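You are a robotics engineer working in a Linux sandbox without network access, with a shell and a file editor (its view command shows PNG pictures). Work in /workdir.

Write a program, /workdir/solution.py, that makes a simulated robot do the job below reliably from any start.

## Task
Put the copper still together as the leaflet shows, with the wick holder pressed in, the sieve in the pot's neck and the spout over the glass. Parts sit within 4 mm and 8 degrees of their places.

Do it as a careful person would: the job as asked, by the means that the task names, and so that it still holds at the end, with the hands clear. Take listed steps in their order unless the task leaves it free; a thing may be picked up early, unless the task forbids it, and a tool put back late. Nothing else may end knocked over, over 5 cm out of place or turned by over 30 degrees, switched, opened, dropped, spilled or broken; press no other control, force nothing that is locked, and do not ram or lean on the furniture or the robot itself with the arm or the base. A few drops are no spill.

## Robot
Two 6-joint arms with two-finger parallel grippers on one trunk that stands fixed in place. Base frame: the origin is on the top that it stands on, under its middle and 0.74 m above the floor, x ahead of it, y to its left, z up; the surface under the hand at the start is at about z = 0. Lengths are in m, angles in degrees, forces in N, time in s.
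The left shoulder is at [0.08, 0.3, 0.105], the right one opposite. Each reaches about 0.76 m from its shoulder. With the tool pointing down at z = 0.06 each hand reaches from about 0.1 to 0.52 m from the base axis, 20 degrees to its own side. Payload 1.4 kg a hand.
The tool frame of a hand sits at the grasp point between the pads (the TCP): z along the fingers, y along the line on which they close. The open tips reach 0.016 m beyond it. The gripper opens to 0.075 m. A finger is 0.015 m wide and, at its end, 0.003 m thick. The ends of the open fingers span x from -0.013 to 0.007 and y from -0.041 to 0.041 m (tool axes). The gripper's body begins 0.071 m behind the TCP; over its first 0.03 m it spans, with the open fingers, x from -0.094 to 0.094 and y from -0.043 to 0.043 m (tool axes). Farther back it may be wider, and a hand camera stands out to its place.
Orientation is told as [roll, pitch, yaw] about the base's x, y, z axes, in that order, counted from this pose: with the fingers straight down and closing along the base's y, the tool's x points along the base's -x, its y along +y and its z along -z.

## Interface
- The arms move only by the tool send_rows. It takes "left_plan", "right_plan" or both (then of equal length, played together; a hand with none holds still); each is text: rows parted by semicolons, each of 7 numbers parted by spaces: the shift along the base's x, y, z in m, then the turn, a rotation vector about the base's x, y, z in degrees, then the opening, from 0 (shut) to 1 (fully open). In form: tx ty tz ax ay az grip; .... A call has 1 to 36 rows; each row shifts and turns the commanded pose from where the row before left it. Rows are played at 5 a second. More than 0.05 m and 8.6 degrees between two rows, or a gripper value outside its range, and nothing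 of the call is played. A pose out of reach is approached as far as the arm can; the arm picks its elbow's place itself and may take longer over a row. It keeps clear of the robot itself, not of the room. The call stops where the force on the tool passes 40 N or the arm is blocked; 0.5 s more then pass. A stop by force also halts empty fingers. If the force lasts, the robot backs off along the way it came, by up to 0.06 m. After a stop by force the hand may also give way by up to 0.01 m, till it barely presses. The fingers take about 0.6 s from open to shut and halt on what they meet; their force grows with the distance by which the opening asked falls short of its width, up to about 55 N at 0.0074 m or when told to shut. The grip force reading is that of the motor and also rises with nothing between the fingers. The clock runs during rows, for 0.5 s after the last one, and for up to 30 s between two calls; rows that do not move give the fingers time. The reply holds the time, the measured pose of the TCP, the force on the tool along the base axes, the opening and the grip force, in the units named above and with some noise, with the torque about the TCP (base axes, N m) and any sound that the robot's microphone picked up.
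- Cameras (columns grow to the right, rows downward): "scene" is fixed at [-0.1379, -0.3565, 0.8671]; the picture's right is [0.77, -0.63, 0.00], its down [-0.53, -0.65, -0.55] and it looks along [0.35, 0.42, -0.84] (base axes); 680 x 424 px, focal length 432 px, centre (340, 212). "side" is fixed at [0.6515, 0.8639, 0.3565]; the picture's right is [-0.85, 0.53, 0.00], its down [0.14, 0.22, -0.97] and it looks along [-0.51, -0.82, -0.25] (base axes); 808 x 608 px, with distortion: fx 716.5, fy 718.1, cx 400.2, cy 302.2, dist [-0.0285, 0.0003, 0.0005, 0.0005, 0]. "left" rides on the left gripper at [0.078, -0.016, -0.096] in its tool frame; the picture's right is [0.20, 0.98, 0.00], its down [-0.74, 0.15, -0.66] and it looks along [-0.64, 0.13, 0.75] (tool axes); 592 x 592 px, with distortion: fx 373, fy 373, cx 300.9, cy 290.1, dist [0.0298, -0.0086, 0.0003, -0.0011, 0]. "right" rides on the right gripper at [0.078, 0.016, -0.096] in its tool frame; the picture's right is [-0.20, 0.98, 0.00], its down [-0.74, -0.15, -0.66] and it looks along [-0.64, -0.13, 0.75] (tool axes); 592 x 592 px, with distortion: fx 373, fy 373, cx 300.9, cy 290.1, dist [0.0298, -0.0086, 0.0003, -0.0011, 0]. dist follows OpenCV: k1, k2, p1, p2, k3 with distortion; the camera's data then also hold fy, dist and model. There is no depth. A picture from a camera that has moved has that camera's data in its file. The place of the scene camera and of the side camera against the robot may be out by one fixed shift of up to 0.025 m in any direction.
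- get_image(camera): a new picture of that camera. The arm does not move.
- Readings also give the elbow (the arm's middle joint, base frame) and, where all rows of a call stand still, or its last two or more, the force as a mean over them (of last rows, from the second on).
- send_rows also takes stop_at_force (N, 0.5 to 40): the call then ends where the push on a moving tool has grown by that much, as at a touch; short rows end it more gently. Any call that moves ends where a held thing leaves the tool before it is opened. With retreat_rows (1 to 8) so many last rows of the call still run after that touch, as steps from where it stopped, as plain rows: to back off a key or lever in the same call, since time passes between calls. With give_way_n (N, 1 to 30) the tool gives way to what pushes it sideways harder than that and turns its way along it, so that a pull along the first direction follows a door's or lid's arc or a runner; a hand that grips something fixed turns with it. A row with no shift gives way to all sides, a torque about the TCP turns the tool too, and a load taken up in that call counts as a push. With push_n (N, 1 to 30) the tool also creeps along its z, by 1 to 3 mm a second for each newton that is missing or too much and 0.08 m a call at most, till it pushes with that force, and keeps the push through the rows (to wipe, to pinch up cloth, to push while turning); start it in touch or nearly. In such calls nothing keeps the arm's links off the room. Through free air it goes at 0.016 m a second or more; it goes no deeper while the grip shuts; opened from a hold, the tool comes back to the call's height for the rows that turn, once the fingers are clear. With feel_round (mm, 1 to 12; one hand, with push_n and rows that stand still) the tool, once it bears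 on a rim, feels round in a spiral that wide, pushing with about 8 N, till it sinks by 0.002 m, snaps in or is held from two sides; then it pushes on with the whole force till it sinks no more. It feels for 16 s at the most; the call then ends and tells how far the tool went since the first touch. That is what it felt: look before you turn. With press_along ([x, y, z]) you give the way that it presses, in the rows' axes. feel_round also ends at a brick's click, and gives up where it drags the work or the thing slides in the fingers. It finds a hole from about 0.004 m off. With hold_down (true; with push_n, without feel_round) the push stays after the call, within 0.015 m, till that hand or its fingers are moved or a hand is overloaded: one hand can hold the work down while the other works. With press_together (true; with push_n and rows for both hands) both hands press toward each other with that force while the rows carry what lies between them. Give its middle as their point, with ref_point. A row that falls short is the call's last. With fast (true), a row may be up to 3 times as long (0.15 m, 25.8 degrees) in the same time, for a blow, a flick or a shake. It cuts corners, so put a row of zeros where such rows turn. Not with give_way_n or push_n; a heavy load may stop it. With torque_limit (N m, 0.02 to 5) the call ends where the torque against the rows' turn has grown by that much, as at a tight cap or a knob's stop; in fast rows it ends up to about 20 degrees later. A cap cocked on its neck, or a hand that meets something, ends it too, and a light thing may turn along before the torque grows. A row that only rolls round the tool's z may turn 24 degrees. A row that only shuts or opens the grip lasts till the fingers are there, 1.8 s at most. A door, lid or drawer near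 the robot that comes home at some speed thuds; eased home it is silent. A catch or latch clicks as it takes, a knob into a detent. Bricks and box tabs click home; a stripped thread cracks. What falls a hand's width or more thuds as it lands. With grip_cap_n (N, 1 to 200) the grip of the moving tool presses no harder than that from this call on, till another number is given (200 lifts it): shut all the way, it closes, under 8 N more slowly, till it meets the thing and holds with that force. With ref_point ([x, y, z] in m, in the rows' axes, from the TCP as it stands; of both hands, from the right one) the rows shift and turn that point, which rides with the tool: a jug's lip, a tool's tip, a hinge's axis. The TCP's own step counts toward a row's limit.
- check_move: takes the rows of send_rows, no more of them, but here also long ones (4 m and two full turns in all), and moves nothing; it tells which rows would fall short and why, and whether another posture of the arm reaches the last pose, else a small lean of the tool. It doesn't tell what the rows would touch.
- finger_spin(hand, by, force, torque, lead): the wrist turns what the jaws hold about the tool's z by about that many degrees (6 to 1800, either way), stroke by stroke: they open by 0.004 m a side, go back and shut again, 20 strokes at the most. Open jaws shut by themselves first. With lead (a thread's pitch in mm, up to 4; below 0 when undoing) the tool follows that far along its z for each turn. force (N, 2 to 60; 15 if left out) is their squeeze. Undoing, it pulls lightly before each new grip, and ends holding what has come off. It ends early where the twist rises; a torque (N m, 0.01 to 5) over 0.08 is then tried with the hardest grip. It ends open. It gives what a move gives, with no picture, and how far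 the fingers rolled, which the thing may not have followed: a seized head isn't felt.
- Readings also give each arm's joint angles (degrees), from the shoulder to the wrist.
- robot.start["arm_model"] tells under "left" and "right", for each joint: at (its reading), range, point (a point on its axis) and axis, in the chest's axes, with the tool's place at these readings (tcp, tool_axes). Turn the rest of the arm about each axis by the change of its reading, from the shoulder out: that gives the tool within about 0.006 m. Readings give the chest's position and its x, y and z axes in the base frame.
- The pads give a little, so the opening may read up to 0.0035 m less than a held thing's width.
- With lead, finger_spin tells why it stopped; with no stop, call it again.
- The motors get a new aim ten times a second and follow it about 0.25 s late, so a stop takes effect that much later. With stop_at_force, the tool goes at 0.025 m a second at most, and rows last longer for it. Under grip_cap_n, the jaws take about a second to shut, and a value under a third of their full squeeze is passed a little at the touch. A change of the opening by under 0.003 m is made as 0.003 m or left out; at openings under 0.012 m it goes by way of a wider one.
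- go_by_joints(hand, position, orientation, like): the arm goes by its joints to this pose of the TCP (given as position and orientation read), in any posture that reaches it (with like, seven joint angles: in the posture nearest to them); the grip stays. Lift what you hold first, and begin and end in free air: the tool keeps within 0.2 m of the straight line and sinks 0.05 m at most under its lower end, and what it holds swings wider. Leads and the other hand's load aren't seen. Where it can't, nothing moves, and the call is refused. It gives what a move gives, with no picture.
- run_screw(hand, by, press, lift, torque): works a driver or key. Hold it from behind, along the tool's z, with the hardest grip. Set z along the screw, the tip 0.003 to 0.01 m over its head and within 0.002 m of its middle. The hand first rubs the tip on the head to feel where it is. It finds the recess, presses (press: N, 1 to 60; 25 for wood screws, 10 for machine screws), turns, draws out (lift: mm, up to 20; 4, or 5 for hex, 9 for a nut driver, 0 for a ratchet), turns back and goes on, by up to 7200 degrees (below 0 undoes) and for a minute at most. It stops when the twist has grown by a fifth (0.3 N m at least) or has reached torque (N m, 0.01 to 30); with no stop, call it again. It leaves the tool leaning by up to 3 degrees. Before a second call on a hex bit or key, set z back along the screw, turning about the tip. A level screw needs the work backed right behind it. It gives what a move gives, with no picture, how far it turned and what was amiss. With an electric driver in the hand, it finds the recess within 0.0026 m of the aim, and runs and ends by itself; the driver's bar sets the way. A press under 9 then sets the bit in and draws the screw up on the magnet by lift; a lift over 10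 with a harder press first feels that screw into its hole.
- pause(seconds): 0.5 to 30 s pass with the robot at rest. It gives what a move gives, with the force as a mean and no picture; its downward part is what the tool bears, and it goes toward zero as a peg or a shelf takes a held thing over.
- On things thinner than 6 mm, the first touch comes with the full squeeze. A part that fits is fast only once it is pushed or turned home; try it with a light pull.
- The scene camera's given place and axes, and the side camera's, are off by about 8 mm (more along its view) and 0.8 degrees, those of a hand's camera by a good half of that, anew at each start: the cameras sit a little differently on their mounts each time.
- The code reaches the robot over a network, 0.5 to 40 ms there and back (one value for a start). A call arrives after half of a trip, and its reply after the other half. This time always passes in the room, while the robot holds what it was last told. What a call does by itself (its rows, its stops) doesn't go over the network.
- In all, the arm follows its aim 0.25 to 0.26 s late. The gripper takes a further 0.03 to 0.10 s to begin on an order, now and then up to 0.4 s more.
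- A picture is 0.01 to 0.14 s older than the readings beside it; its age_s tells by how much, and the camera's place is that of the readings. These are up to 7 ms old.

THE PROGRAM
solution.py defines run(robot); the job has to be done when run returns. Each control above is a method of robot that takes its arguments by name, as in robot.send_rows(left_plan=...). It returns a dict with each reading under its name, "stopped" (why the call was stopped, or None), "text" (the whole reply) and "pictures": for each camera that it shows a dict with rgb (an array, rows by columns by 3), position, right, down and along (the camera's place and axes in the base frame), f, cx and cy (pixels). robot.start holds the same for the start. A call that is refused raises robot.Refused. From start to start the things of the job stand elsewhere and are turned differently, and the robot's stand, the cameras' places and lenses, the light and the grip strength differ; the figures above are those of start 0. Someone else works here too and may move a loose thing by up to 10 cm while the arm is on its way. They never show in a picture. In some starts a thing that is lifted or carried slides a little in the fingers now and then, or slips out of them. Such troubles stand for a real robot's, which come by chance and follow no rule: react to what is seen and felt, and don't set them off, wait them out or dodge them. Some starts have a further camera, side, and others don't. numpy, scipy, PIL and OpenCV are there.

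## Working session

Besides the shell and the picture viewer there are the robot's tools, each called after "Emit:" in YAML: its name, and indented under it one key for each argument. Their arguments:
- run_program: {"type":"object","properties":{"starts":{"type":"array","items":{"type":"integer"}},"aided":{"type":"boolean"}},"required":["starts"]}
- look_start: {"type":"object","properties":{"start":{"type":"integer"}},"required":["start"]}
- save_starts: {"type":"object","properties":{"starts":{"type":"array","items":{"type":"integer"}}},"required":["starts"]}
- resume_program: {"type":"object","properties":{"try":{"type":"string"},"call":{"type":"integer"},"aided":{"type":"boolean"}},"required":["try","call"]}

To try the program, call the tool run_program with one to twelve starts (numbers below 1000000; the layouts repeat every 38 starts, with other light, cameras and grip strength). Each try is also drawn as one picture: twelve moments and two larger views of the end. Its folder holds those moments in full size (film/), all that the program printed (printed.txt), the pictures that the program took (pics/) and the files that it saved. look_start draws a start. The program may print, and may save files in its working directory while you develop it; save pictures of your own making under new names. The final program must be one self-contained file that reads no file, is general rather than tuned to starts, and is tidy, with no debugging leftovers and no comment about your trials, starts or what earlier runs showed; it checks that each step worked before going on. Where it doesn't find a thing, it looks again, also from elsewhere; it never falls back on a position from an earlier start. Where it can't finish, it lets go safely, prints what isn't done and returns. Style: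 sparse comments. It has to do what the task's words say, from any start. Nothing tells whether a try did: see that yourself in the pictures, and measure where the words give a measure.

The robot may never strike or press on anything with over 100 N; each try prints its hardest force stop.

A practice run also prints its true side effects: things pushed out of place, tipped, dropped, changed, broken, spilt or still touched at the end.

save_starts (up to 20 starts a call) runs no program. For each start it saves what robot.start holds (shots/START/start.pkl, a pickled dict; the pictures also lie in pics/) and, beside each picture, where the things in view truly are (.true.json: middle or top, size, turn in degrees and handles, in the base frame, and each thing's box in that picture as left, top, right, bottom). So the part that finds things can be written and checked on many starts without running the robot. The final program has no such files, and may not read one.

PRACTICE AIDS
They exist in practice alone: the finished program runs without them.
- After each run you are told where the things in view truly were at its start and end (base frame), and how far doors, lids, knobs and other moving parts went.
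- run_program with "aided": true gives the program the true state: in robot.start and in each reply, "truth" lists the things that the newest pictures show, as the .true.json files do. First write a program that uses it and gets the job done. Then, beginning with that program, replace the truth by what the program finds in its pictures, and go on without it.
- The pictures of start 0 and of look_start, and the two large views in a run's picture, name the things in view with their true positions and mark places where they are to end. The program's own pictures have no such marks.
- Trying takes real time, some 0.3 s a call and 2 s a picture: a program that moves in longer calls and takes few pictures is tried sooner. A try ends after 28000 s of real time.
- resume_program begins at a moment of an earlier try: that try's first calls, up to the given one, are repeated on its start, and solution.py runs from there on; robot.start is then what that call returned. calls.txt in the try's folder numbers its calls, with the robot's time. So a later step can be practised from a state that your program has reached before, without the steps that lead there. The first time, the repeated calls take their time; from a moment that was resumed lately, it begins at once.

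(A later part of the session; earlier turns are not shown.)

```bash
cd /workdir; ls; ls src dev | head -100; wc -l src/*.py; tail -3 tmp/h0.log; cat tmp/lr.txt; ps aux | grep -E "hog|python" | head; free -m
```

```text
build.py
data
dev
pics
runs
shots
solution.py
src
start0
tmp
dev:
__pycache__
ba.py
cal.py
collect.py
data.py
drops.py
dry.py
ed.py
errfit.py
ev.py
evv.py
ex.py
exp1.py
exp2.py
geom.py
hog.py
jlabel.py
kin.py
klabel.py
label.py
layouts.pkl
lost.py
mont.py
params.json
pmodel.py
q1.py
q2.py
q3.py
q4.py
q5.py
re2.py
refine.py
replay.py
rv.py
sfm.py
shw.py
slips.py
sm.py
still.py
t10.py
t11.py
t2.py
t3.py
t4.py
t5.py
t6.py
t7.py
t8.py
t9.py
tfall.py
tpick.py
tplan.py
train.py
truth.py
wrap.py

src:
a_kin.py
b_geom.py
c_models.py
d_world.py
e_motion.py
f_net.py
g_sight.py
h_plan.py
i_job.py
   153 src/a_kin.py
   218 src/b_geom.py
    94 src/c_models.py
   397 src/d_world.py
   126 src/e_motion.py
    61 src/f_net.py
   497 src/g_sight.py
   386 src/h_plan.py
   435 src/i_job.py
  2367 total
180728 0.5590
184720 0.5731
188739 0.5624
0.0025 1e7 2e7
agent    11048  0.0  0.0   4320  2640 ?        S    12:20   0:00 grep -E hog|python
               total        used        free      shared  buff/cache   available
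Mem:            3984         815        2678          13         756        3168
Swap:              0           0           0
```

```bash
cd /workdir; cat src/i_job.py
```

```text
from h_plan import *


# ---------------------------------------------------------------- the job

PARKS = DEG * np.array([[turn, -20, 75, 65, 0, 0] for turn in (-70, -35, 0, 35, 70)])
LET_GO = np.r_[[1.5 * MM] * 2, 3 * MM, [2.5 * DEG] * 3]
FEET = {'trivet': LEGS, 'pail': [(0, 0, 0), (25, 0, 0)], 'pipe': [(0, 0, 81), (130, 0, 0)]}
PROBES = MM * np.array([(0, 0, 0), (0, 0, 0), (0, 0, 0), (2, 0, 0), (-2, 0, 0), (0, 2, 0), (0, -2, 0)])
CELLS = np.mgrid[-0.14:0.67:0.04, -0.82:0.83:0.04, 0.02:0.03].reshape(3, -1).T


def feet(name):
    return np.array(FEET.get(name, [(0, 0, 0)])) * MM


class Job(Driver):
    def __init__(self, robot):
        super().__init__(robot, World())
        self.done, self.shunned, self.unloaded = [], {name: [] for name in PARTS}, {}
        self.strikes, self.unfound, self.pressed, self.stow = Counter(), set(), False, False
        self.matches, self.trusted = {}, set()

    def play(self, arm, postures, gap=None, **options):
        stopped, name = super().play(arm, postures, gap, **options), arm.load
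        if name and (arm.gap < 2 * MM or 'left the tool' in str(stopped)):
            self.drop(arm)
            raise Trouble(f'the {name} has slipped out of the hand')
        return stopped

    # ------------------------------------------------------------ looking

    def look(self, arm):
        """Takes a picture in, and forgets the things that are not where they were."""
        world = self.world
        shot = self.robot.get_image(camera=arm.hand)['pictures'][arm.hand]
        sure = [name for name in FIXTURES if world.proof.get(name, 0) > 0.75]
        sight = Sight(world, arm, shot, self.done)
        sought = SHAPES if arm.hand in self.trusted else FIXTURES
        self.matches = matches = sight.absorb([name for name in sought if name not in self.done + sure])
        for name, match in matches.items():
            if match.score > 0.5 or name in sure or world.holder(name):
                self.strikes[name] = 0
            elif match.score < 0.15 and match.shown > 0.6 and match.area > (800 if name in self.done else 250):
                self.strikes[name] += 1
                if self.strikes[name] > (2 if name in self.done else 0):
                    self.forget(name)
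        return matches

    def forget(self, name):
        self.world.forget(name)
        self.strikes[name] = 0
        if name in self.done:
            del self.done[self.done.index(name):]

    def view(self, points, weights, spans, arms=None):
        """Looks at the points with the free arm that can do it best. Returns that arm, or None."""
        world = self.world
        options = [(*choose_view(world, arm, points, weights, spans, self.rng), arm)
                   for arm in arms or world.arms.values() if not arm.load]
        worth, q, arm = max(options, key=lambda option: option[0])
        try:
            if worth > 0:
                self.go(arm, q, FULL)
                self.look(arm)
                return arm
        except Trouble as trouble:
            print(trouble)
        return None

    def inspect(self, name, span=0.2, about=None):
        """Looks at the thing, or at what lies close about these points of it. Returns the arm that did, or None."""
        points = SHAPES[name].balls[:, :3]
        points = points[::7] if about is None else points[cKDTree(about).query(points)[0] < 0.02]
        points, ones = apply(self.world.where(name), points), np.ones(len(points))
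        for stretch in (1, 1.3, 1.8):
            if arm := self.view(points, ones, ones * stretch * max(span, 1.8 * SHAPES[name].radius)):
                return arm
        return None

    def find(self, needed, doubted):
        """Looks over the table, and closely at whatever hints at a thing, till all are known and the doubted ones clearly."""
        world, spans, unseen = self.world, np.array([[0.36], [0.2]]) + 0 * CELLS[:, 0], np.ones((2, len(CELLS)))

        def around(point, width):
            return np.exp(-(norm((CELLS - point)[:, :2]) / width) ** 2)

        for count in range(90):
            missing = [name for name in SHAPES if name not in world.poses]
            if count == 50:
                self.unfound.update(missing)
            missing = [name for name in missing if name in needed or name not in self.unfound]
            hints = sum(around(world.centre(name), 0.03) for name in doubted if world.proof.get(name, 1) < 0.55) * unseen[1]
            if not missing and (hints.max() < 0.1 or count > 50):
                return
            hints += sum(around(world.clues[name], 0.03) for name in missing if name in world.clues) * unseen[1]
            likely = sum(0.03 + around(world.last_seen[name], 0.15) if name in world.last_seen else 1 for name in missing)
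            weights = unseen * [[1], [0.04]] * likely * world.on_table(CELLS) + [[0], [25]] * hints
            weights *= world.gaps(CELLS, 0, PARTS, table=False) > -5 * MM
            some = weights > 1e-4 * weights.max()
            arm = self.view(CELLS[some.nonzero()[1]], weights[some], spans[some]) if some.any() else None
            if arm:
                camera = arm.tool() @ arm.lens()
                shown = quality(camera, CELLS, spans) * unhidden(world, arm, camera[:3, 3], CELLS + 0.02 * UP)
                unseen *= 1 - 0.85 * shown
            unseen *= np.where(weights == weights.max(), 0.8, 1)
        raise Lost(f'cannot find the {" and the ".join(missing)}')

    def watch(self, arm, doubt=0.25):
        """Looks at how the load lies in the hand. Returns whether that could be told."""
        for scale in (1, 8):
            self.world.shake(arm.load, wobble(self.world.poses[arm.load], arm.tool(), scale * doubt))
            score = self.look(arm).get(arm.load, Match()).score
            if score > 0.55:
                break
        return score > 0.45

    def calibrate(self, arm):
        """Looks at the board till it is clear how the hand truly points."""
        world, good = self.world, 0
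        for _ in range(12):
            points = CELLS[norm(CELLS - [0.33, 0, 0]) < 0.25]
            if 'board' in world.poses:
                points = apply(world.poses['board'], SHAPES['board'].balls[:, :3])
            weights = self.rng.random(len(points)) ** 4
            if self.view(points, weights, np.full(len(points), 0.4 - 0.08 * good), [arm]):
                match = self.matches.get('board', Match())
                good += match.score > 0.75 and match.area > 10000
            if good == 2:
                break
        self.trusted.add(arm.hand)

    # ------------------------------------------------------------ single moves

    def make_way(self, arm, postures):
        """Parks the other arm clear of these postures."""
        other = self.world.other(arm)
        points, radii = arm.balls(postures, FULL)
        spots, sizes = other.balls(PARKS, FULL)
        worth = np.minimum([separation(points, radii, spot, sizes).min() for spot in spots], 0.12)
        worth += 3 * self.world.clearance(other, PARKS, FULL, alone=True) - 0.03 * travel(PARKS, other.q)
        if travel(PARKS[worth.argmax()], other.q) > 0.02:
            self.go(other, PARKS[worth.argmax()])

    def withdraw(self, arm, gap):
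        self.grip(arm, gap)
        self.reach(arm, arm.tool() @ shift(-BACK * UP), 0.25)

    def pick(self, name, move):
        """Takes the part up, or from the other hand, unless it turns out to lie elsewhere."""
        world, arm, giver = self.world, move.arm, self.world.holder(name)
        planned = move.leave @ world.poses[name] if giver else world.poses[name]
        grip = inv(planned) @ move.take

        def target(back):
            if name not in world.poses:
                raise Trouble(f'the {name} has gone')
            T = world.where(name)
            T = turned_like(name, T, planned) @ grip
            if apart(move.take, T) > 7 * MM:
                raise Trouble(f'the {name} lies elsewhere')
            return T @ shift(-back * UP)

        q = arm.solve(move.take @ shift(-np.array([0.12, 0.095, 0.07, BACK])[:, None] * UP))
        if giver:
            self.make_way(giver, giver.solve(move.leave[None]))
            self.go(giver, giver.solve(move.leave))
            self.settle(giver, move.leave, [PADS], 2 * MM)
            self.watch(giver)
        else:
            self.make_way(arm, q)
        for outlook in q[:3][(room(q[:3]) > 2 * DEG) & (world.clearance(arm, q[:3], FULL) > 0.015)][:1]:
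            self.go(arm, outlook, FULL)
            self.look(arm)
        self.go(arm, arm.solve(target(BACK)), move.gap)
        self.look(arm)
        way = arm.solve(np.array([target(0), target(BACK / 2)]))
        if world.clearance(arm, way, move.gap, [name], alone=True, tips=2.5).min() < -4 * MM:
            raise Trouble(f'something is in the way of the {name}')
        self.settle(arm, target(BACK - 5 * MM), np.zeros((1, 3)), 1.5 * MM)
        self.shunned[name].append(inv(unrolled(name, planned)) @ move.take)
        try:
            self.reach(arm, target(6 * MM), 0.2)
            self.look(arm)
            self.settle(arm, target(0), [move.depth * UP], 0.9 * MM)
            self.grip(arm, 0, grip_cap_n=30 if name == 'glass' else 200)
            if arm.gap < 2 * MM or abs(arm.gap + MM - move.width) > (8 if name == 'wick' else 5) * MM:
                world.loosen(name, 3 * LET_GO)
                world.proof[name] = 0
                raise Trouble(f'the fingers missed the {name}')
        except Trouble:
            self.withdraw(arm, move.gap)
            raise
        if giver:
            self.load(arm, self.unload(giver))
            self.withdraw(giver, opening(giver.gap + MM, TIGHT))
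            self.watch(arm, 1)
        else:
            taken, world.rested[name] = arm.tool(), world.poses[name]
            self.load(arm, name)
            self.reach(arm, shift(LIFT * UP) @ taken, 0.15)
            if not self.watch(arm):
                self.reach(arm, taken, 0.1, free=False)
                self.release(arm, move.gap)
                raise Trouble(f'the {name} is not held well')
        self.shunned[name].pop()

    def load(self, arm, name):
        T = inv(arm.tool()) @ self.world.where(name)
        self.world.put(name, T, np.repeat([0.5 * MM, 0.3 * DEG], 3), 1)
        self.world.shake(name, about_pads(T, np.diag([0, 1.5 * MM, 0]), 1.5 * DEG * np.eye(3)))
        arm.load, self.unloaded[arm.hand] = name, self.friction[arm.hand].terms[:, 0].copy()
        self.friction[arm.hand].reload()

    def unload(self, arm):
        world, name = self.world, arm.load
        T, arm.load, self.stow = world.where(name), None, False
        world.put(name, T, LET_GO, 0.6)
        world.last_seen[name] = world.centre(name)
        self.friction[arm.hand].reload(self.unloaded[arm.hand])
        return name

    def release(self, arm, gap):
        self.unload(arm)
        self.withdraw(arm, gap)
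        self.look(arm)

    def drop(self, arm):
        """The load is gone: into its seat if it was just above it, or else who knows where."""
        world, name = self.world, self.unload(arm)
        if SEATS[name][0] in (*self.done, 'board') and norm((world.where(name) - seat(world, name))[:2, 3]) < 0.015:
            world.put(name, turned_like(name, seat(world, name), world.where(name)), 3 * LET_GO, 0.6)
            self.reach(arm, arm.tool() @ shift(-BACK * UP), 0.25)
            self.inspect(name)
        else:
            self.forget(name)

    def lay(self, name, move):
        """Puts the part down on the table."""
        world, arm = self.world, move.arm

        def target(height):
            return shift((height - lowest(name, move.leave @ world.poses[name])) * UP) @ move.leave

        self.make_way(arm, arm.solve(target(LIFT)[None]))
        self.go(arm, arm.solve(target(LIFT)))
        planned = world.poses[name]
        self.watch(arm)
        if apart(planned, world.poses[name]) > 8 * MM:
            raise Trouble(f'the {name} has slid in the fingers')
        self.reach(arm, target(4 * MM), 0.2)
        self.reach(arm, target(-MM), 0.06, free=False)
        self.release(arm, move.gap)

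    def insert(self, name, move):
        """Lets the part down into its seat."""
        world, arm, depth = self.world, move.arm, SEATS[name][2] * MM

        def target(height, aside=np.zeros(3)):
            if SEATS[name][0] not in world.poses:
                raise Trouble(f'the {SEATS[name][0]} has gone')
            T = turned_like(name, seat(world, name), move.leave @ world.poses[name])
            return shift(height * UP + aside) @ T @ inv(world.poses[name])

        def hover(height, aside=np.zeros(3)):
            self.settle(arm, target(height, aside), apply(world.poses[name], feet(name)), 0.65 * MM)

        def height():
            return (apply(world.where(name), feet(name)) - apply(seat(world, name), feet(name)))[:, 2].max()

        def watch(doubt=0.25):
            self.stow = not self.watch(arm, doubt)
            if self.stow:
                raise Trouble(f'cannot tell how the {name} lies in the hand')
            if apart(move.leave, target(0)) > 12 * MM:
                raise Trouble(f'the {name} has slid in the fingers')

        self.make_way(arm, arm.solve(target(headroom(name))[None]))
        self.go(arm, arm.solve(target(headroom(name) + 0.015)))
        clear, spotter = arm.tool(), None
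        watch()
        try:
            if headroom(name) > depth:
                hover(headroom(name) + 4 * MM)
                watch()
            for count, aside in enumerate(PROBES):
                self.reach(arm, target(depth + 4 * MM), 0.15)
                watch()
                if spotter:
                    self.look(spotter)
                elif count or name == 'pipe':
                    spotter = self.inspect(name, about=feet(name))
                hover(depth + 1.5 * MM, aside)
                self.reach(arm, target(max(depth - 7 * MM, -2 * MM), aside), 0.04, free=False)
                world.loosen(arm.hand, ARM_DOUBT[18:])
                watch(0.5)
                if spotter:
                    self.look(spotter)
                if height() < max(depth - 4 * MM, 0.55 * depth):
                    break
            else:
                self.stow = True
                raise Trouble(f'the {name} does not go in')
        except Trouble:
            if arm.load:
                self.reach(arm, shift((clear - arm.tool())[2, 3] * UP) @ arm.tool(), 0.15, free=False)
            raise
        for lower in (2 * MM, 6 * MM):
            if height() > MM:
                self.reach(arm, shift(-(height() + lower) * UP) @ arm.tool(), 0.08, free=False)
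        self.release(arm, move.gap)

    def press(self, name):
        """Pushes the part home with a fingertip on either side of its middle."""
        world = self.world
        arm, frame = plan_press(world, name)

        def target(height):
            if not self.seated(name, PROUD, 2):
                raise Trouble(f'the {name} is not in its seat')
            return shift(apply(world.where(name), [0, 0, COLLAR]) + height * UP) @ frame

        self.make_way(arm, arm.solve(target(BACK)[None]))
        self.go(arm, arm.solve(target(BACK)), STRADDLE)
        self.look(arm)
        self.reach(arm, target(0.012), 0.2)
        self.look(arm)
        self.settle(arm, target(2 * MM), [0.015 * UP], 0.8 * MM)
        above, idle, force, push = arm.tool(), np.array(self.reply[arm.hand + '_contact_force']), np.zeros(3), PUSH
        for _ in range(12):
            step = np.clip((force - push * UP) / 1500, -0.012, 0.012) - 0.001 * UP
            self.play(arm, arm.solve(shift(np.linspace(0, step, 4)[[1, 2, 3, 3]]) @ arm.tool(self.aimed(arm))))
            force = np.array(self.reply[arm.hand + '_contact_force']) - idle
            if 'snap' in self.reply['text']:
                push = min(push, max(force[2] + 8, 20))
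            if force[2] > push - 2:
                self.pressed = True
                break
        self.reach(arm, above, 0.1, free=False)
        self.reach(arm, shift(BACK * UP) @ above, 0.2)
        world.loosen(name, LET_GO)
        self.look(arm)
        self.pressed = self.pressed and self.seated(name)

    # ------------------------------------------------------------ the steps in their order

    def seated(self, name, proud=0.0, slack=1.0):
        world = self.world
        if not {name, SEATS[name][0], *(['coil'] if name == 'pipe' else [])} <= set(world.poses) or world.holder(name):
            return False
        T = turned_like(name, seat(world, name), world.where(name))
        marks = [CUP] if name == 'coil' else feet(name) if name in FEET else [SHAPES[name].centre]
        miss = apply(world.where(name), marks) - apply(T, marks)
        miss[:, 2] -= np.clip(miss[:, 2], 0, proud)
        return norm(miss).max() < 3 * MM * slack and norm(offset(T, world.where(name))[3:]) < 6 * DEG * slack + 10 * proud

    def accept(self, name):
        T = turned_like(name, seat(self.world, name), self.world.where(name))
        self.world.assume(name, T, [0.5 * MM, 0.5 * MM, 0.3 * MM, *[0.012 if name == 'coil' else 0.005] * 2, 1])
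        self.done.append(name)

    def advance(self, name):
        """Takes one step for the sake of this part."""
        world, proud = self.world, PROUD if name == 'wick' and not self.pressed else 0
        self.find([name, *FIXTURES], [name] if name not in world.poses or not self.seated(name, proud, 6) else [])
        if not set(earlier(name)) <= set(self.done):
            return
        for span in (0.2, 0.17, 0.25):
            if name == 'pail' and name in world.poses and not world.spout_seen and not world.holder(name):
                self.inspect(name, span, SHAPES[name].solids[1].path[1:])
                self.stow = not world.spout_seen and self.rng.random() < 0.5
        for span in (0.18, 0.24):
            if self.seated(name, proud, 6) and not self.seated(name, proud):
                world.loosen(name, LET_GO)
                self.inspect(name, span)
        if self.seated(name, proud) and proud:
            self.press(name)
        elif self.seated(name, slack=1.3):
            self.accept(name)
        elif name in world.poses and set(earlier(name)) <= set(self.done):
            self.shift(next_move(world, name, self.shunned, self.stow, self.rng))

    def shift(self, move):
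        if not move.arm.load:
            self.pick(move.name, move)
        elif move.lay_by:
            self.lay(move.name, move)
        else:
            self.insert(move.name, move)

    def review(self):
        """Looks the finished still over; a part that is out of its seat has to be done again."""
        for name in ('dome', 'pail', 'trivet'):
            if name in self.done:
                self.inspect(name, 0.3)
        self.done = list(takewhile(lambda name: self.seated(name, slack=2), self.done))

    def assemble(self):
        if not self.world.poses:
            for arm in self.world.arms.values():
                self.glide(arm, [DEG * np.array([0, 15, 70, 70, 0, 0]), REST])
            for arm in self.world.arms.values():
                self.calibrate(arm)
            self.find(FIXTURES, PARTS)
        effort = Counter()
        while todo := [name for name in PARTS if name not in self.done]:
            effort[todo[0]] += 1
            if effort[todo[0]] > 45:
                raise Lost(f'gave up on the {todo[0]}')
            try:
                self.advance(todo[0])
                if len(self.done) == len(PARTS):
                    self.review()
            except Trouble as trouble:
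                print(trouble)
                effort[todo[0]] += 2

    def work(self):
        try:
            self.assemble()
        except (Trouble, Lost) as trouble:
            print(trouble)
        for arm in list(self.world.arms.values()) * 3:
            try:
                if arm.load:
                    self.shift(next_move(self.world, arm.load, self.shunned, True, self.rng))
                self.make_way(self.world.other(arm), self.world.other(arm).q[None])
            except Trouble as trouble:
                print(trouble)
        todo = [name for name in PARTS if name not in self.done]
        print(f'not in place: {", ".join(todo)}' if todo else 'the still is put together')


def run(robot):
    Job(robot).work()
```

```bash
cd /workdir; cat src/h_plan.py src/e_motion.py
```

```text
from g_sight import *


# ---------------------------------------------------------------- where the parts belong

# What each part sits on, where on it, and how far it is let down into it (mm).
SEATS = {
    'burner': ('board', (0, 0, 20), 7),
    'wick': ('burner', (0, 0, 20.8), 9.2),
    'trivet': ('board', (0, 0, 20), 12),
    'pot': ('trivet', (0, 0, 60.2), 7.7),
    'sieve': ('pot', (0, 0, 71), 18.7),
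    'column': ('pot', (0, 0, 78.3), 11.6),
    'dome': ('column', (0, 0, 45), 11.8),
    'glass': ('board', (196, 0, 20), 5),
    'pail': ('board', (130, 0, 70), 14),
    'coil': ('pail', (0, 0, 2.5), 30.5),
    'pipe': ('dome', (0, 0, -19.2), 12),
    'thermometer': ('pipe', (0, 0, 116.5), 16.2),
}
FOLDS = {'trivet': 3, 'pail': 1, 'pipe': 1}
NECK, CUP = 74 * MM * UP, 122 * MM * UP


def seat(world, name):
    base, at, _ = SEATS[name]
    p = apply(world.where(base), np.array(at) * MM)
    if name != 'pipe':
        return shift(p) @ spin(2, heading(world.where('board')))
    neck, cup = apply(world.where('dome'), NECK), apply(world.where('coil'), CUP)
    way = unit((cup - neck) * [1, 1, 0])
    spare = (cup - neck) @ way - 130 * MM
    return shift(np.r_[neck[:2], p[2]] + 0.3 * spare * way) @ spin(2, np.arctan2(way[1], way[0]))


def headroom(name):
    """How far above its seat the part is clear of everything."""
    return (87.2 if name == 'coil' else SEATS[name][2]) * MM


def turned_like(name, T, model):
    """T turned about its axis to the model's heading, as far as the part's symmetry allows."""
    angle = heading(inv(T) @ model)
    pitch = 2 * np.pi / FOLDS[name] if name in FOLDS else 1e-6
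    return T @ spin(2, pitch * np.round(angle / pitch))


def unrolled(name, T):
    if name in FOLDS:
        return T
    return pose((spin(2, np.arctan2(T[1, 2], T[0, 2])) @ spin(1, tilt(T)))[:3, :3], T[:3, 3])


# ---------------------------------------------------------------- grips

Zone = namedtuple('Zone', 'width spots cost frame wall turns', defaults=(0, np.eye(4), 0, (0,)))
Grips = namedtuple('Grips', 'frames widths depths costs grace')
BACK, LIFT = 45 * MM, 25 * MM


def on_arc(index):
    path = SHAPES['pipe'].solids[2].path
    way = path[index + 1] - path[index - 1]
    return shift(path[index]) @ spin(1, np.arctan2(way[0], way[2]))


def askew(name):
    """Zones in which the jaws take a small turned part by two opposite corners."""
    rz = SHAPES[name].solids[0].rz
    rz = np.r_[rz, rz * [-1, 1]]
    for angle in DEG * np.arange(15, 91, 15):
        along = rz @ [np.cos(angle), np.sin(angle)]
        a, b = rz[along > along.max() - 1e-6].mean(0), rz[along < along.min() + 1e-6].mean(0)
        if np.ptp(along) > 0.88 * norm(a - b):
            yield Zone(np.ptp(along) / MM, [(0, 11.5)], 3, shift([0, *(a + b) / 2]) @ spin(0, angle))


# The jaws close across the z axis of a zone's frame, or across a wall round it.
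# A spot is a height along that axis and how far beyond the TCP it is held (mm).
ZONES = {
    'burner': [Zone(47.8, [(14, 8), (15, 11), (17, 11), (10, 3)])],
    'wick': [Zone(22, [(15, 11), (18, 11), (17, 8)]), *askew('wick')],
    'trivet': [Zone(10.2, [(63, 3)], wall=42.8, turns=range(0, 120, 15)),
               Zone(7.2, [(35, 6)], 3, shift([0, 0.043, 0]), turns=range(0, 360, 30)),
               *(Zone(9.8, [(0, 4)], 3, spin(2, a * DEG) @ shift([0.0428, 0, 0.063]) @ spin(0, np.pi / 2), turns=(0, 180))
                 for a in (0, 30, 60))],
    'pot': [Zone(48, [(81, 0), (83, 6), (80, 10)])],
    'sieve': [Zone(12.2, [(29, 4), (30, 9), (32, 11)]), Zone(39.6, [(1.2, 10)], 3)],
    'column': [Zone(47.8, [(42, 0), (44, 7), (30, 0)])],
    'dome': [Zone(19, [(67, 4), (68, 9)]), Zone(58.8, [(29, 2)], 2)],
    'glass': [Zone(39.8, [(27, 0), (29, 6), (20, 3)])],
    'pail': [Zone(3.9, [(83, 7)], wall=35.5, turns=range(0, 360, 15)), Zone(71, [(62, 5)], 1, turns=range(0, 360, 15))],
    'coil': [Zone(18, [(102.5, 8), (105, 10), (108, 4)]), Zone(50.6, [(62, -3), (62, 6)], 2), Zone(10, [(22, 8)], 4)],
    'pipe': [*(Zone(9.6, [(0, depth)], cost, on_arc(k), turns=range(0, 360, 30))
               for k, cost in ((12, 0.5), (17, 0), (22, 0.2)) for depth in (2, 12.5)),
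             *(Zone(9.6, [(0, 12.5)], 2.5, on_arc(k), turns=(90, 270)) for k in (7, 28, 33)),
             Zone(12.2, [(122, 4), (122, 11)], 1.5, turns=range(0, 360, 30))],
    'thermometer': [Zone(29.8, [(24.7, 3), (24.7, 8), (23, 11.5), (21, 12)]), *askew('thermometer')],
}
PAD = np.array([(x, 0, z) for z in np.arange(15.5, -35, -4)
                for x in np.linspace(0.71 * z - 16, 6.5, int(7 - z / 5))]) * MM


@cache
def grips(name):
    """The tool's poses in the part's frame at which the hand fits round it."""
    shape, arm, found = SHAPES[name], Arm('left'), []
    rolls = spin(2, np.arange(6) * np.pi / 3 if name == 'coil' else np.zeros(1))

    def distance(frames, points):
        points = apply(frames, points)
        return np.min([shape.distance(apply(T, points.reshape(-1, 3))) for T in rolls], 0).reshape(points.shape[:2])

    for zone in ZONES[name]:
        leans = np.arange(-180, 180, 15 if name == 'pipe' or zone.cost > 2 else 7.5)
        height, depth, side, turn, lean = np.array([(*spot, side, turn, lean) for spot in zone.spots for turn in zone.turns
                                                    for side in {zone.wall, -zone.wall} for lean in leans]).T
        frames = (zone.frame @ spin(2, turn * DEG) @ shift(np.c_[0 * side, side, height] * MM) @ spin(1, lean * DEG)
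                  @ pose(DOWN) @ shift(np.c_[4 * (side != 0), 0 * side, -depth] * MM))
        width = zone.width * MM
        gap = min(width + (22 if zone.wall else 16) * MM, FULL)
        balls, pads = arm.hand_balls(gap), PAD + [0, width / 2 + (3.5 if zone.wall else 0.8) * MM, 0]
        ok, least = np.ones(len(frames), bool), np.where(balls[:, 3] < 11 * MM, min(4 * MM, (gap - width) / 3), 8 * MM)
        for back in (0, 0.012, 0.025):
            ok[ok] = (distance(frames[ok] @ shift(-back * UP), balls[:, :3]) - balls[:, 3] > least).all(1)
        ok[ok] = distance(frames[ok], np.r_[pads, pads * [1, -1, 1]]).min(1) > 0
        v = apply(inv(frames @ arm.lens()), [[0, 0, 0]])[:, 0]
        unseen = np.clip(abs(v[:, 1] / np.maximum(v[:, 2], MM) + 0.2) - 0.4, 0, 0.6)
        cost = zone.cost + 0.5 * (depth / 11) ** 2 + unseen + (lean / (30 if zone.wall else 150)) ** 2
        found.append([frames[ok], np.full(ok.sum(), width), depth[ok] * MM, cost[ok], np.zeros(ok.sum())])
    return Grips(*map(np.concatenate, zip(*found)))


# ---------------------------------------------------------------- plans

Move = namedtuple('Move', 'name arm width gap depth take leave lay_by')
Care = namedtuple('Care', 'play clearance room')
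EASY, TIGHT = Care(14 * MM, 4 * MM, 3 * DEG), Care(8 * MM, 2 * MM, 2 * DEG)
LAYS = {name: [spin(1, angle * DEG) for angle in {'wick': (0, 90), 'coil': (90,), 'thermometer': (57, 90, 100)}.get(name, (0,))]
        for name in PARTS}
LAYS['pipe'] = attitudes('pipe', [94])
UNDERSIDE = np.r_[LINK_BALLS[3], CAMERA_BALLS, FINGER_BALLS[[0, 1, -6]]]


def opening(width, care):
    return min(max(width, 10 * MM) + care.play, FULL)


def stations(arm, tools, lift):
    """The postures at the part, drawn back from it, and raised."""
    return arm.solve(np.array([tools, tools @ shift(-BACK * UP), shift(lift * UP) @ tools]))


class Place:
    """A pose of a part, and what it costs each arm to hold it there with each grip and turn."""

    def __init__(self, world, name, T, lift, choice, care, without=()):
        self.world, self.lift, self.choice, self.care, self.without = world, lift, choice, care, [name, *without]
        count = FOLDS.get(name, 24 if abs(T[2, 2]) > 0.99 else 48)
        self.turned, self.centre = T @ spin(2, np.arange(count) * 2 * np.pi / count), apply(T, SHAPES[name].centre)
        self.cost, self.checked = np.full((2, len(choice.frames), count), np.inf, np.float32), [False, False]
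        rows = np.einsum('tj,gjk->gtk', self.turned[:, 2], choice.frames)
        low = rows[..., :3] @ UNDERSIDE[:, :3].T + rows[..., 3:] - UNDERSIDE[:, 3]
        low[..., -3:] -= abs(rows[..., 1:2]) * choice.widths[:, None, None] / 2
        grip, turn = np.nonzero(low.min(-1) > -3 * MM * choice.grace[:, None])
        tools = self.turned[turn] @ choice.frames[grip]
        for k, arm in enumerate(world.arms.values()):
            reach = norm(tools[:, :2, 3] - foot(arm.hand)[:2])
            near = np.flatnonzero(reach < 0.76)
            near = near[room(arm.solve(tools[near])) > 0]
            spare = room(stations(arm, tools[near], lift)).min(0)
            cost = 2 * np.maximum(1 - spare / (15 * DEG), 0) ** 2 + (reach[near] / 0.5) ** 2
            self.cost[k, grip[near], turn[near]] = np.where(spare > care.room * (1 - choice.grace[grip[near]]), cost, np.inf)
        self.best = self.cost.min(2)
        points = apply(shift(LIFT / 2 * UP) @ T, SHAPES[name].balls[:, :3])
        if (world.gaps(points, SHAPES[name].balls[:, 3], [*self.without, *FIXTURES, *earlier(name)]) < -MM).any():
            self.best, self.checked = self.best + np.inf, [True, True]

    def check(self, k):
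        """Adds the cost of coming close to other things."""
        arm = list(self.world.arms.values())[k]
        for width in np.unique(self.choice.widths):
            grip, turn = np.nonzero(np.isfinite(self.cost[k]) & (self.choice.widths == width)[:, None])
            at, back, raised = stations(arm, self.turned[turn] @ self.choice.frames[grip], self.lift)
            spare, least = np.full(len(at), FAR), self.care.clearance - 6 * MM * self.choice.grace[grip]
            for q in (at, back, (at + back) / 2, raised):
                for some in np.array_split(np.flatnonzero(spare > least), len(at) // 300 + 1):
                    if len(some):
                        spare[some] = np.minimum(spare[some], self.world.clearance(
                            arm, q[some], opening(width, self.care), self.without, alone=True, tips=2.5))
            self.cost[k, grip, turn] += np.where(spare > least, 3 * np.maximum(1 - spare / 0.022, 0) ** 2, np.inf)
        self.best, self.checked[k] = self.cost.min(2), True

    def checked_best(self):
        for k in (0, 1):
            if not self.checked[k]:
                self.check(k)
        return self.best

    def tool(self, k, grip):
        return self.turned[self.cost[k, grip].argmin()] @ self.choice.frames[grip]


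def earlier(name):
    return PARTS[:PARTS.index(name)]


def lay_bys(world, name, count, avoid):
    """Poses on free parts of the table, clear of some points, in which the part can be put down."""
    grid = apply(world.where('board'), np.mgrid[-0.48:0.6:0.015, -0.27:0.33:0.015, 0.005:0.006].reshape(3, -1).T)
    taken = np.min([world.gaps(grid + z * UP, 0, [name], table=False) for z in (0, 0.025, 0.055)], 0) < 8 * MM
    taken |= ~world.on_table(grid, -0.03)
    cells, shape, lays = grid[~taken, :2], SHAPES[name], LAYS[name]
    if len(avoid) and world.holder(name) and abs(tilt(np.array(lays)) - tilt(world.rested[name])).min() > 10 * DEG:
        lays = [*lays, pose(world.rested[name][:3, :3])]
    reach = np.sort([norm(cells - foot(hand)[:2]) for hand in SIDE], 0)
    free = np.min([cKDTree(grid[taken, :2]).query(cells)[0], reach[0] - 0.11, norm(cells) - 0.08], 0)
    worth = 10 * np.minimum(free, 0.11) - 4 * abs(reach[0] - 0.35) - 3 * np.maximum(reach[1] - 0.45, 0)
    size = max(norm(apply(R, shape.balls[:, :3] - shape.centre)[:, :2]).max() for R in lays)
    worth[(free < size + 0.01) | (reach[0] < 0.17)] = -np.inf
    for point in avoid:
        worth[norm(cells - point[:2]) < size + 0.13] = -np.inf
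    found = []
    for _ in range(count):
        if worth.max() == -np.inf:
            break
        cell = cells[worth.argmax()]
        worth[norm(cells - cell) < 0.28 / np.sqrt(count)] = -np.inf
        for R in lays:
            for yaw in np.arange(0, 360 / FOLDS.get(name, 1), 30 if name in FOLDS or abs(R[2, 2]) < 0.999 else 360):
                T = spin(2, yaw * DEG) @ R
                found.append(shift([*cell - apply(T, shape.centre)[:2], -lowest(name, T)]) @ T)
    return found


def cheapest(places, goals, in_hand, price):
    """The cheapest moves to one of the first places, each as (from, arm, grip, to), and their cost."""
    costs, legs, source, best = np.array([place.best for place in places]), [], None, ([], np.inf)
    for _ in range(4):
        down = (in_hand + costs).reshape(len(places), -1)
        legs.append((down.argmin(1), source))
        if down[:goals].min() < best[1]:
            moves, to = [], down[:goals].min(1).argmin()
            for how, origin in legs[::-1]:
                k, grip = divmod(how[to], costs.shape[2])
                moves.insert(0, (None if origin is None else origin[k, grip], k, grip, to))
                to = moves[0][0]
            best = moves, down[:goals].min()
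        up = down.min(1)[:, None, None] + costs + price
        up[:goals] = np.inf
        source, in_hand = up.argmin(0), up.min(0)
    return best


def hands_apart(arms, frames, widths, care):
    """Whether two hands fit round one part together, and each can draw back from it."""
    a, b = (np.r_[arm.hand_balls(width), arm.hand_balls(opening(width, care))] for arm, width in zip(arms, widths))
    between = shift(np.array([0, 0.02, 0])[:, None] * UP) @ inv(frames[0]) @ frames[1] @ shift(-np.array([0, 0, 0.02])[:, None] * UP)
    return separation(apply(between, b[:, :3]), 1.4 * b[:, 3], a[:, :3], 1.4 * a[:, 3]).min() > care.clearance / 2


def meeting(world, name, arms, frames, care, rng):
    """The cost of the best pose in mid-air at which both arms can hold the part with these grips, and that pose."""
    T = pose(Rotation.random(1500, rng).as_matrix(), rng.uniform([0.12, -0.3, 0.08], [0.5, 0.3, 0.28], (1500, 3)))
    T = T[world.on_table(T[:, :3, 3], -0.05)] @ shift(-SHAPES[name].centre)
    for arm, frame in zip(arms, frames):
        T = T[room(arm.solve(T @ frame)) > 2 * care.room]
    q = [arm.solve(T @ frame @ shift(-np.array([0, BACK])[:, None, None] * UP)) for arm, frame in zip(arms, frames)]
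    spare, shape = np.minimum(*map(room, q)).min(0), SHAPES[name].balls
    if not len(T):
        return np.inf, None
    (a, ra), (b, rb) = (arm.balls(postures[0], FULL) for arm, postures in zip(arms, q))
    links_end = sum(map(len, LINK_BALLS[:3]))
    clear = np.min([separation(a, ra, b[:, :links_end], rb[:links_end]), separation(b, rb, a[:, :links_end], ra[:links_end]),
                    world.gaps(apply(T, shape[:, :3]), shape[:, 3], [name]).min(1),
                    *(world.clearance(arm, some, FULL, [name], alone=True) for arm, both in zip(arms, q) for some in both)], 0)
    cost = 3 * np.maximum(1 - spare / (20 * DEG), 0) ** 2 + 3 * np.maximum(1 - clear / FAR, 0) ** 2 + 5 * T[:, 2, 3]
    cost[(spare < 2 * care.room) | (clear < 0.02)] = np.inf
    return cost.min(), T[cost.argmin()]


def hand_over(world, name, choice, care, holding, finishing, rng):
    """A pass from hand to hand, given what each grip costs before and after it: the giver, both grips and both tools' poses."""
    arms, count, found = list(world.arms.values()), FOLDS.get(name, 24), []
    cost = holding[:, :, None] + finishing[::-1, None]
    if cost.min() == np.inf:
        return None
    odds = np.exp((cost.min() - cost) / 2).ravel()
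    for k, i, j in zip(*np.unravel_index(rng.choice(len(odds), 2000, p=odds / odds.sum()), cost.shape)):
        pair, frames = (arms[k], arms[1 - k]), (choice.frames[i], spin(2, 2 * np.pi * rng.integers(count) / count) @ choice.frames[j])
        if frames[0][:3, 2] @ frames[1][:3, 2] < 0.4 and hands_apart(pair, frames, choice.widths[[i, j]], care):
            found.append((*meeting(world, name, pair, frames, care, rng), k, i, j, frames))
        if len(found) > 150 or sum(option[0] < np.inf for option in found) > 15:
            break
    price, T, k, i, j, frames = min(found, key=lambda option: option[0] + cost[option[2:5]], default=[np.inf] * 6)
    return (k, i, j, T @ frames[0], T @ frames[1]) if price < np.inf else None


def plan(world, name, care, shunned=(), without=(), avoid=(), rng=None):
    """The first move on the part's way to its seat, or else to a place clear of the points to avoid. With rng, by a hand-over."""
    arms, holder, choice = list(world.arms.values()), world.holder(name), grips(name)
    price, start, found = choice.costs + 4, None, (None, np.inf)

    def move(k, grip, take, leave, lay_by):
        return Move(name, arms[k], choice.widths[grip], opening(choice.widths[grip], care), choice.depths[grip], take, leave, lay_by)

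    for tried in shunned:
        price = price + 4 * (norm(offset(choice.frames, tried)[:, 3:]) < 20 * DEG)
    if holder:
        choice = Grips(*(np.r_[a, [b]] for a, b in zip(choice, (inv(world.poses[name]), holder.gap + MM, 0, 0, 1))))
        price = np.r_[price, np.inf]
    else:
        start = Place(world, name, unrolled(name, world.where(name)), LIFT, choice, care, without)
        if start.checked_best().min() == np.inf:
            return None
    in_hand = np.full((2, len(price)), np.inf) if holder else start.best + price
    if holder:
        in_hand[arms.index(holder), -1] = 6
    places = [] if len(avoid) else [Place(world, name, seat(world, name), headroom(name) + 0.015, choice, care, without)]
    if rng:
        places += [Place(world, name, T, LIFT, choice, care) for T in lay_bys(world, name, 6, ()) if T[2, 2] > 0.999]
        finishing = np.min([place.checked_best() + 8 * (place is not places[0]) for place in places], 0) + price
        if not (way := hand_over(world, name, choice, care, in_hand, finishing, rng)):
            return None
        k, i, j, giving, taking = way
        return move(1 - k, j, taking, giving, True) if holder else move(k, i, start.tool(k, i), giving, True)
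    for count, enough in ((0, 12), (6, 19), (24, np.inf)):
        places += [Place(world, name, T, LIFT, choice, care, without) for T in lay_bys(world, name, count, avoid)]
        while places:
            moves, cost = cheapest(places, len(places) if len(avoid) else 1, in_hand, price)
            open_points = [(places[j], k) for i, k, _, to in moves for j in (i, to) if j is not None and not places[j].checked[k]]
            if moves and not open_points:
                _, k, grip, to = moves[0]
                found = move(k, grip, start and start.tool(k, grip), places[to].tool(k, grip), to > 0 or len(avoid) > 0), cost
            if not open_points:
                break
            open_points[0][0].check(open_points[0][1])
        if found[1] < enough:
            break
    return found[0]


def next_move(world, name, shunned, stow, rng):
    """The next move for the sake of this part: with it, or with another that is in the way. To stow is to put a load down."""
    loads = [arm.load for arm in world.arms.values() if arm.load]
    points = world.where('board')[None, :3, 3] if name in loads else np.array([world.centre(name), seat(world, name)[:3, 3]])

    def attempt(part, without=(), aside=False):
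        avoid = points if aside or part != name else ()
        for chance in (None,) if len(avoid) else (None, rng):
            for care in (EASY, TIGHT):
                if move := plan(world, part, care, shunned[part], without, avoid, chance):
                    return move

    for aside in (stow, not stow) if loads else (stow,):
        if move := attempt(loads[0] if loads else name, aside=aside):
            return move
    loose = [part for part in PARTS[PARTS.index(name) + 1:] if part in world.poses and not loads]
    nearness = {part: norm(apply(world.where(part), SHAPES[part].balls[:, :3])[:, None, :2] - points[:, :2]).min() for part in loose}
    loose = [part for part in sorted(loose, key=nearness.get) if nearness[part] < 0.16]
    for count in range(1, len(loose) + 1):
        if attempt(name, loose[:count]):
            for part in loose[count - 1::-1]:
                if move := attempt(part):
                    return move
    raise Trouble(f'no way to bring the {name} to its place')


COLLAR, PROUD, STRADDLE, PUSH = 20.8 * MM, 12 * MM, 10 * MM, 32


def plan_press(world, name):
    """The arm, and the tool's pose from the top of the part, for a push with the fingertips."""
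    yaw, lean = DEG * np.mgrid[0:360:15, -40:31:10].reshape(2, -1)
    frames = spin(2, yaw) @ spin(1, lean) @ pose(DOWN) @ shift(np.c_[5 * np.sign(lean), 0 * lean, 0 * lean - 15.5] * MM)
    tools, options = shift(apply(world.where(name), [0, 0, COLLAR])) @ frames, []
    for arm in world.arms.values():
        q = arm.solve(shift(np.array([-0.05, 0, BACK])[:, None, None] * UP) @ tools)
        spare = np.min([world.clearance(arm, some, STRADDLE, [name], alone=True) for some in q[1:]], 0)
        cost = (lean / 0.5) ** 2 + norm(tools[:, :2, 3] - foot(arm.hand)[:2]) - np.minimum(room(q).min(0), 0.2) * 5
        cost[(room(q).min(0) < 2 * DEG) | (spare < 4 * MM)] = np.inf
        options.append((cost.min(), arm, frames[cost.argmin()]))
    cost, arm, frame = min(options, key=lambda option: option[0])
    if cost == np.inf:
        raise Trouble(f'no way to press the {name}')
    return arm, frame
from d_world import *


# ---------------------------------------------------------------- moving

REST = DEG * np.array([0, 10, 70, 60, 0, 0])
BAND, STILL = DEG * np.array([0.25, 0.55, 0.5, 0.5, 0.45, 0.4]), 0.08 * DEG


class Friction:
    """How far each joint's aim has to lead it: a sag, and a dead band in the sense of its travel."""

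    def __init__(self):
        self.terms = np.c_[0 * BAND, BAND]
        self.cov = np.tile(np.diag([0.3 * DEG, 0.12 * DEG]) ** 2, (6, 1, 1))

    def lead(self, sense):
        return self.terms[:, 0] + self.terms[:, 1] * sense

    def reload(self, sag=None):
        """A load was taken up, or put down again."""
        self.cov[1:5, 0, 0] += (0.5 * DEG) ** 2
        if sag is not None:
            self.terms[:, 0] = sag

    def learn(self, lead, step, distance):
        self.cov += np.diag([0.5 * DEG, 0.06 * DEG]) ** 2 * (distance + 0.006)
        h = np.c_[np.ones(6), np.sign(step)]
        spread = (self.cov @ h[..., None])[..., 0]
        gain = spread / (dot(spread, h) + (0.25 * DEG) ** 2)[:, None] * (abs(step) > STILL)[:, None]
        self.terms += gain * (lead - self.lead(np.sign(step)))[:, None]
        self.cov -= gain[:, :, None] * spread[:, None]


def ramp(start, end, pace):
    """Postures from start to end, one for each row, that speed up and slow down."""
    fine = links(np.linspace(start, end, 11))[-1]
    step = offset(fine[:-1], fine[1:])
    effort = 10 * max(norm(step[:, :3]).max() / 0.042, norm(step[:, 3:]).max() / (7.5 * DEG)) / pace
    rising = np.arange(int(np.ceil(effort + 1.34))) + 0.5
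    speed = np.minimum(np.minimum(rising, rising[::-1]), 1.5)
    return start + np.cumsum(speed)[:, None] / speed.sum() * (end - start)


class Driver:
    """Sends rows to the robot and keeps the world's arms up to date."""

    def __init__(self, robot, world):
        self.robot, self.world, self.rng = robot, world, np.random.default_rng(0)
        self.aim = {hand: read_pose(robot.start, hand) for hand in SIDE}
        self.opening = dict.fromkeys(SIDE, 1.0)
        self.friction = {hand: Friction() for hand in SIDE}
        self.read(robot.start)

    def read(self, reply):
        self.reply = reply
        for hand, arm in self.world.arms.items():
            self.world.move(arm, joints(shift(-foot(hand)) @ read_pose(reply, hand)), reply[hand + '_finger_gap'])

    def aimed(self, arm):
        return joints(shift(-foot(arm.hand)) @ self.aim[arm.hand])

    def play(self, arm, postures, gap=None, **options):
        """Plays one row for each posture. Returns why the arm stopped, or None."""
        hand = arm.hand
        if gap is not None:
            self.opening[hand] = float(np.clip(gap / FULL, 0, 1))
        aims = np.r_[[self.aim[hand]], shift(foot(hand)) @ links(np.array(postures))[-1]]
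        steps = offset(aims[:-1], aims[1:]) / [1, 1, 1, DEG, DEG, DEG]
        pieces = 1 + np.maximum(norm(steps[:, :3]) / 0.049, norm(steps[:, 3:]) / 8.5).astype(int)
        steps = np.repeat(steps / pieces[:, None], pieces, 0)
        for first in range(0, len(steps), 36):
            rows = [' '.join(f'{v:.6f}' for v in (*step, self.opening[hand])) for step in steps[first:first + 36]]
            try:
                reply = self.robot.send_rows(**{hand + '_plan': ';'.join(rows)}, **options)
            except self.robot.Refused as refusal:
                self.aim[hand] = aims[0] if first == 0 else read_pose(self.reply, hand)
                return f'refused: {refusal}'
            self.read(reply)
            stopped = reply['stopped'] or ('out of reach' if 'out of reach' in reply['text'] else None)
            if stopped:
                self.aim[hand] = read_pose(reply, hand)
                return stopped
        self.aim[hand] = aims[-1]
        return None

    def glide(self, arm, postures, pace=1.0, gap=None, free=True):
        """Takes the joints through the postures, allowing for their friction, and learns about it if nothing is touched."""
        friction, origin = self.friction[arm.hand], arm.q
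        rows, start, lead = [], origin, self.aimed(arm) - origin
        for end in postures:
            step = end - start
            lead = np.where(abs(step) > STILL, friction.lead(np.sign(step)), lead)
            rows += list(np.clip(ramp(start, end, pace) + lead, *LIMITS))
            start = end
        stopped = self.play(arm, rows, gap)
        if stopped:
            raise Trouble(f'the {arm.hand} arm was stopped: {stopped}')
        if free:
            friction.learn(rows[-1] - arm.q, step, travel(arm.q, origin))

    def go(self, arm, goal, gap=None):
        path = route(self.world, arm, goal, max(arm.gap, gap or 0), self.rng)
        if path is None:
            raise Trouble(f'no free way for the {arm.hand} arm')
        self.glide(arm, path, 0.6 if arm.load else 0.9, gap)

    def reach(self, arm, T, pace=0.3, gap=None, free=True):
        """Moves the tool in a straight line."""
        step = offset(arm.tool(), T)
        postures = arm.solve(nudge(arm.tool(), np.linspace(0, 1, int(norm(step[:3]) / 0.05) + 2)[1:, None] * step))
        if room(postures).min() < -DEG:
            raise Trouble(f"the place is out of the {arm.hand} arm's reach")
        self.glide(arm, postures, pace, gap, free)

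    def settle(self, arm, T, points, tolerance):
        """Brings these points of the tool close to where T has them."""
        for k in range(7):
            self.reach(arm, T, 0.12)
            if norm((apply(arm.tool(), points) - apply(T, points)) * [1, 1, 0.6]).max() < tolerance * (1 + k / 8):
                return

    def grip(self, arm, gap, **options):
        stopped = self.play(arm, [self.aimed(arm)] * 3, gap, **options)
        if stopped:
            raise Trouble(f'the {arm.hand} hand was stopped: {stopped}')
```

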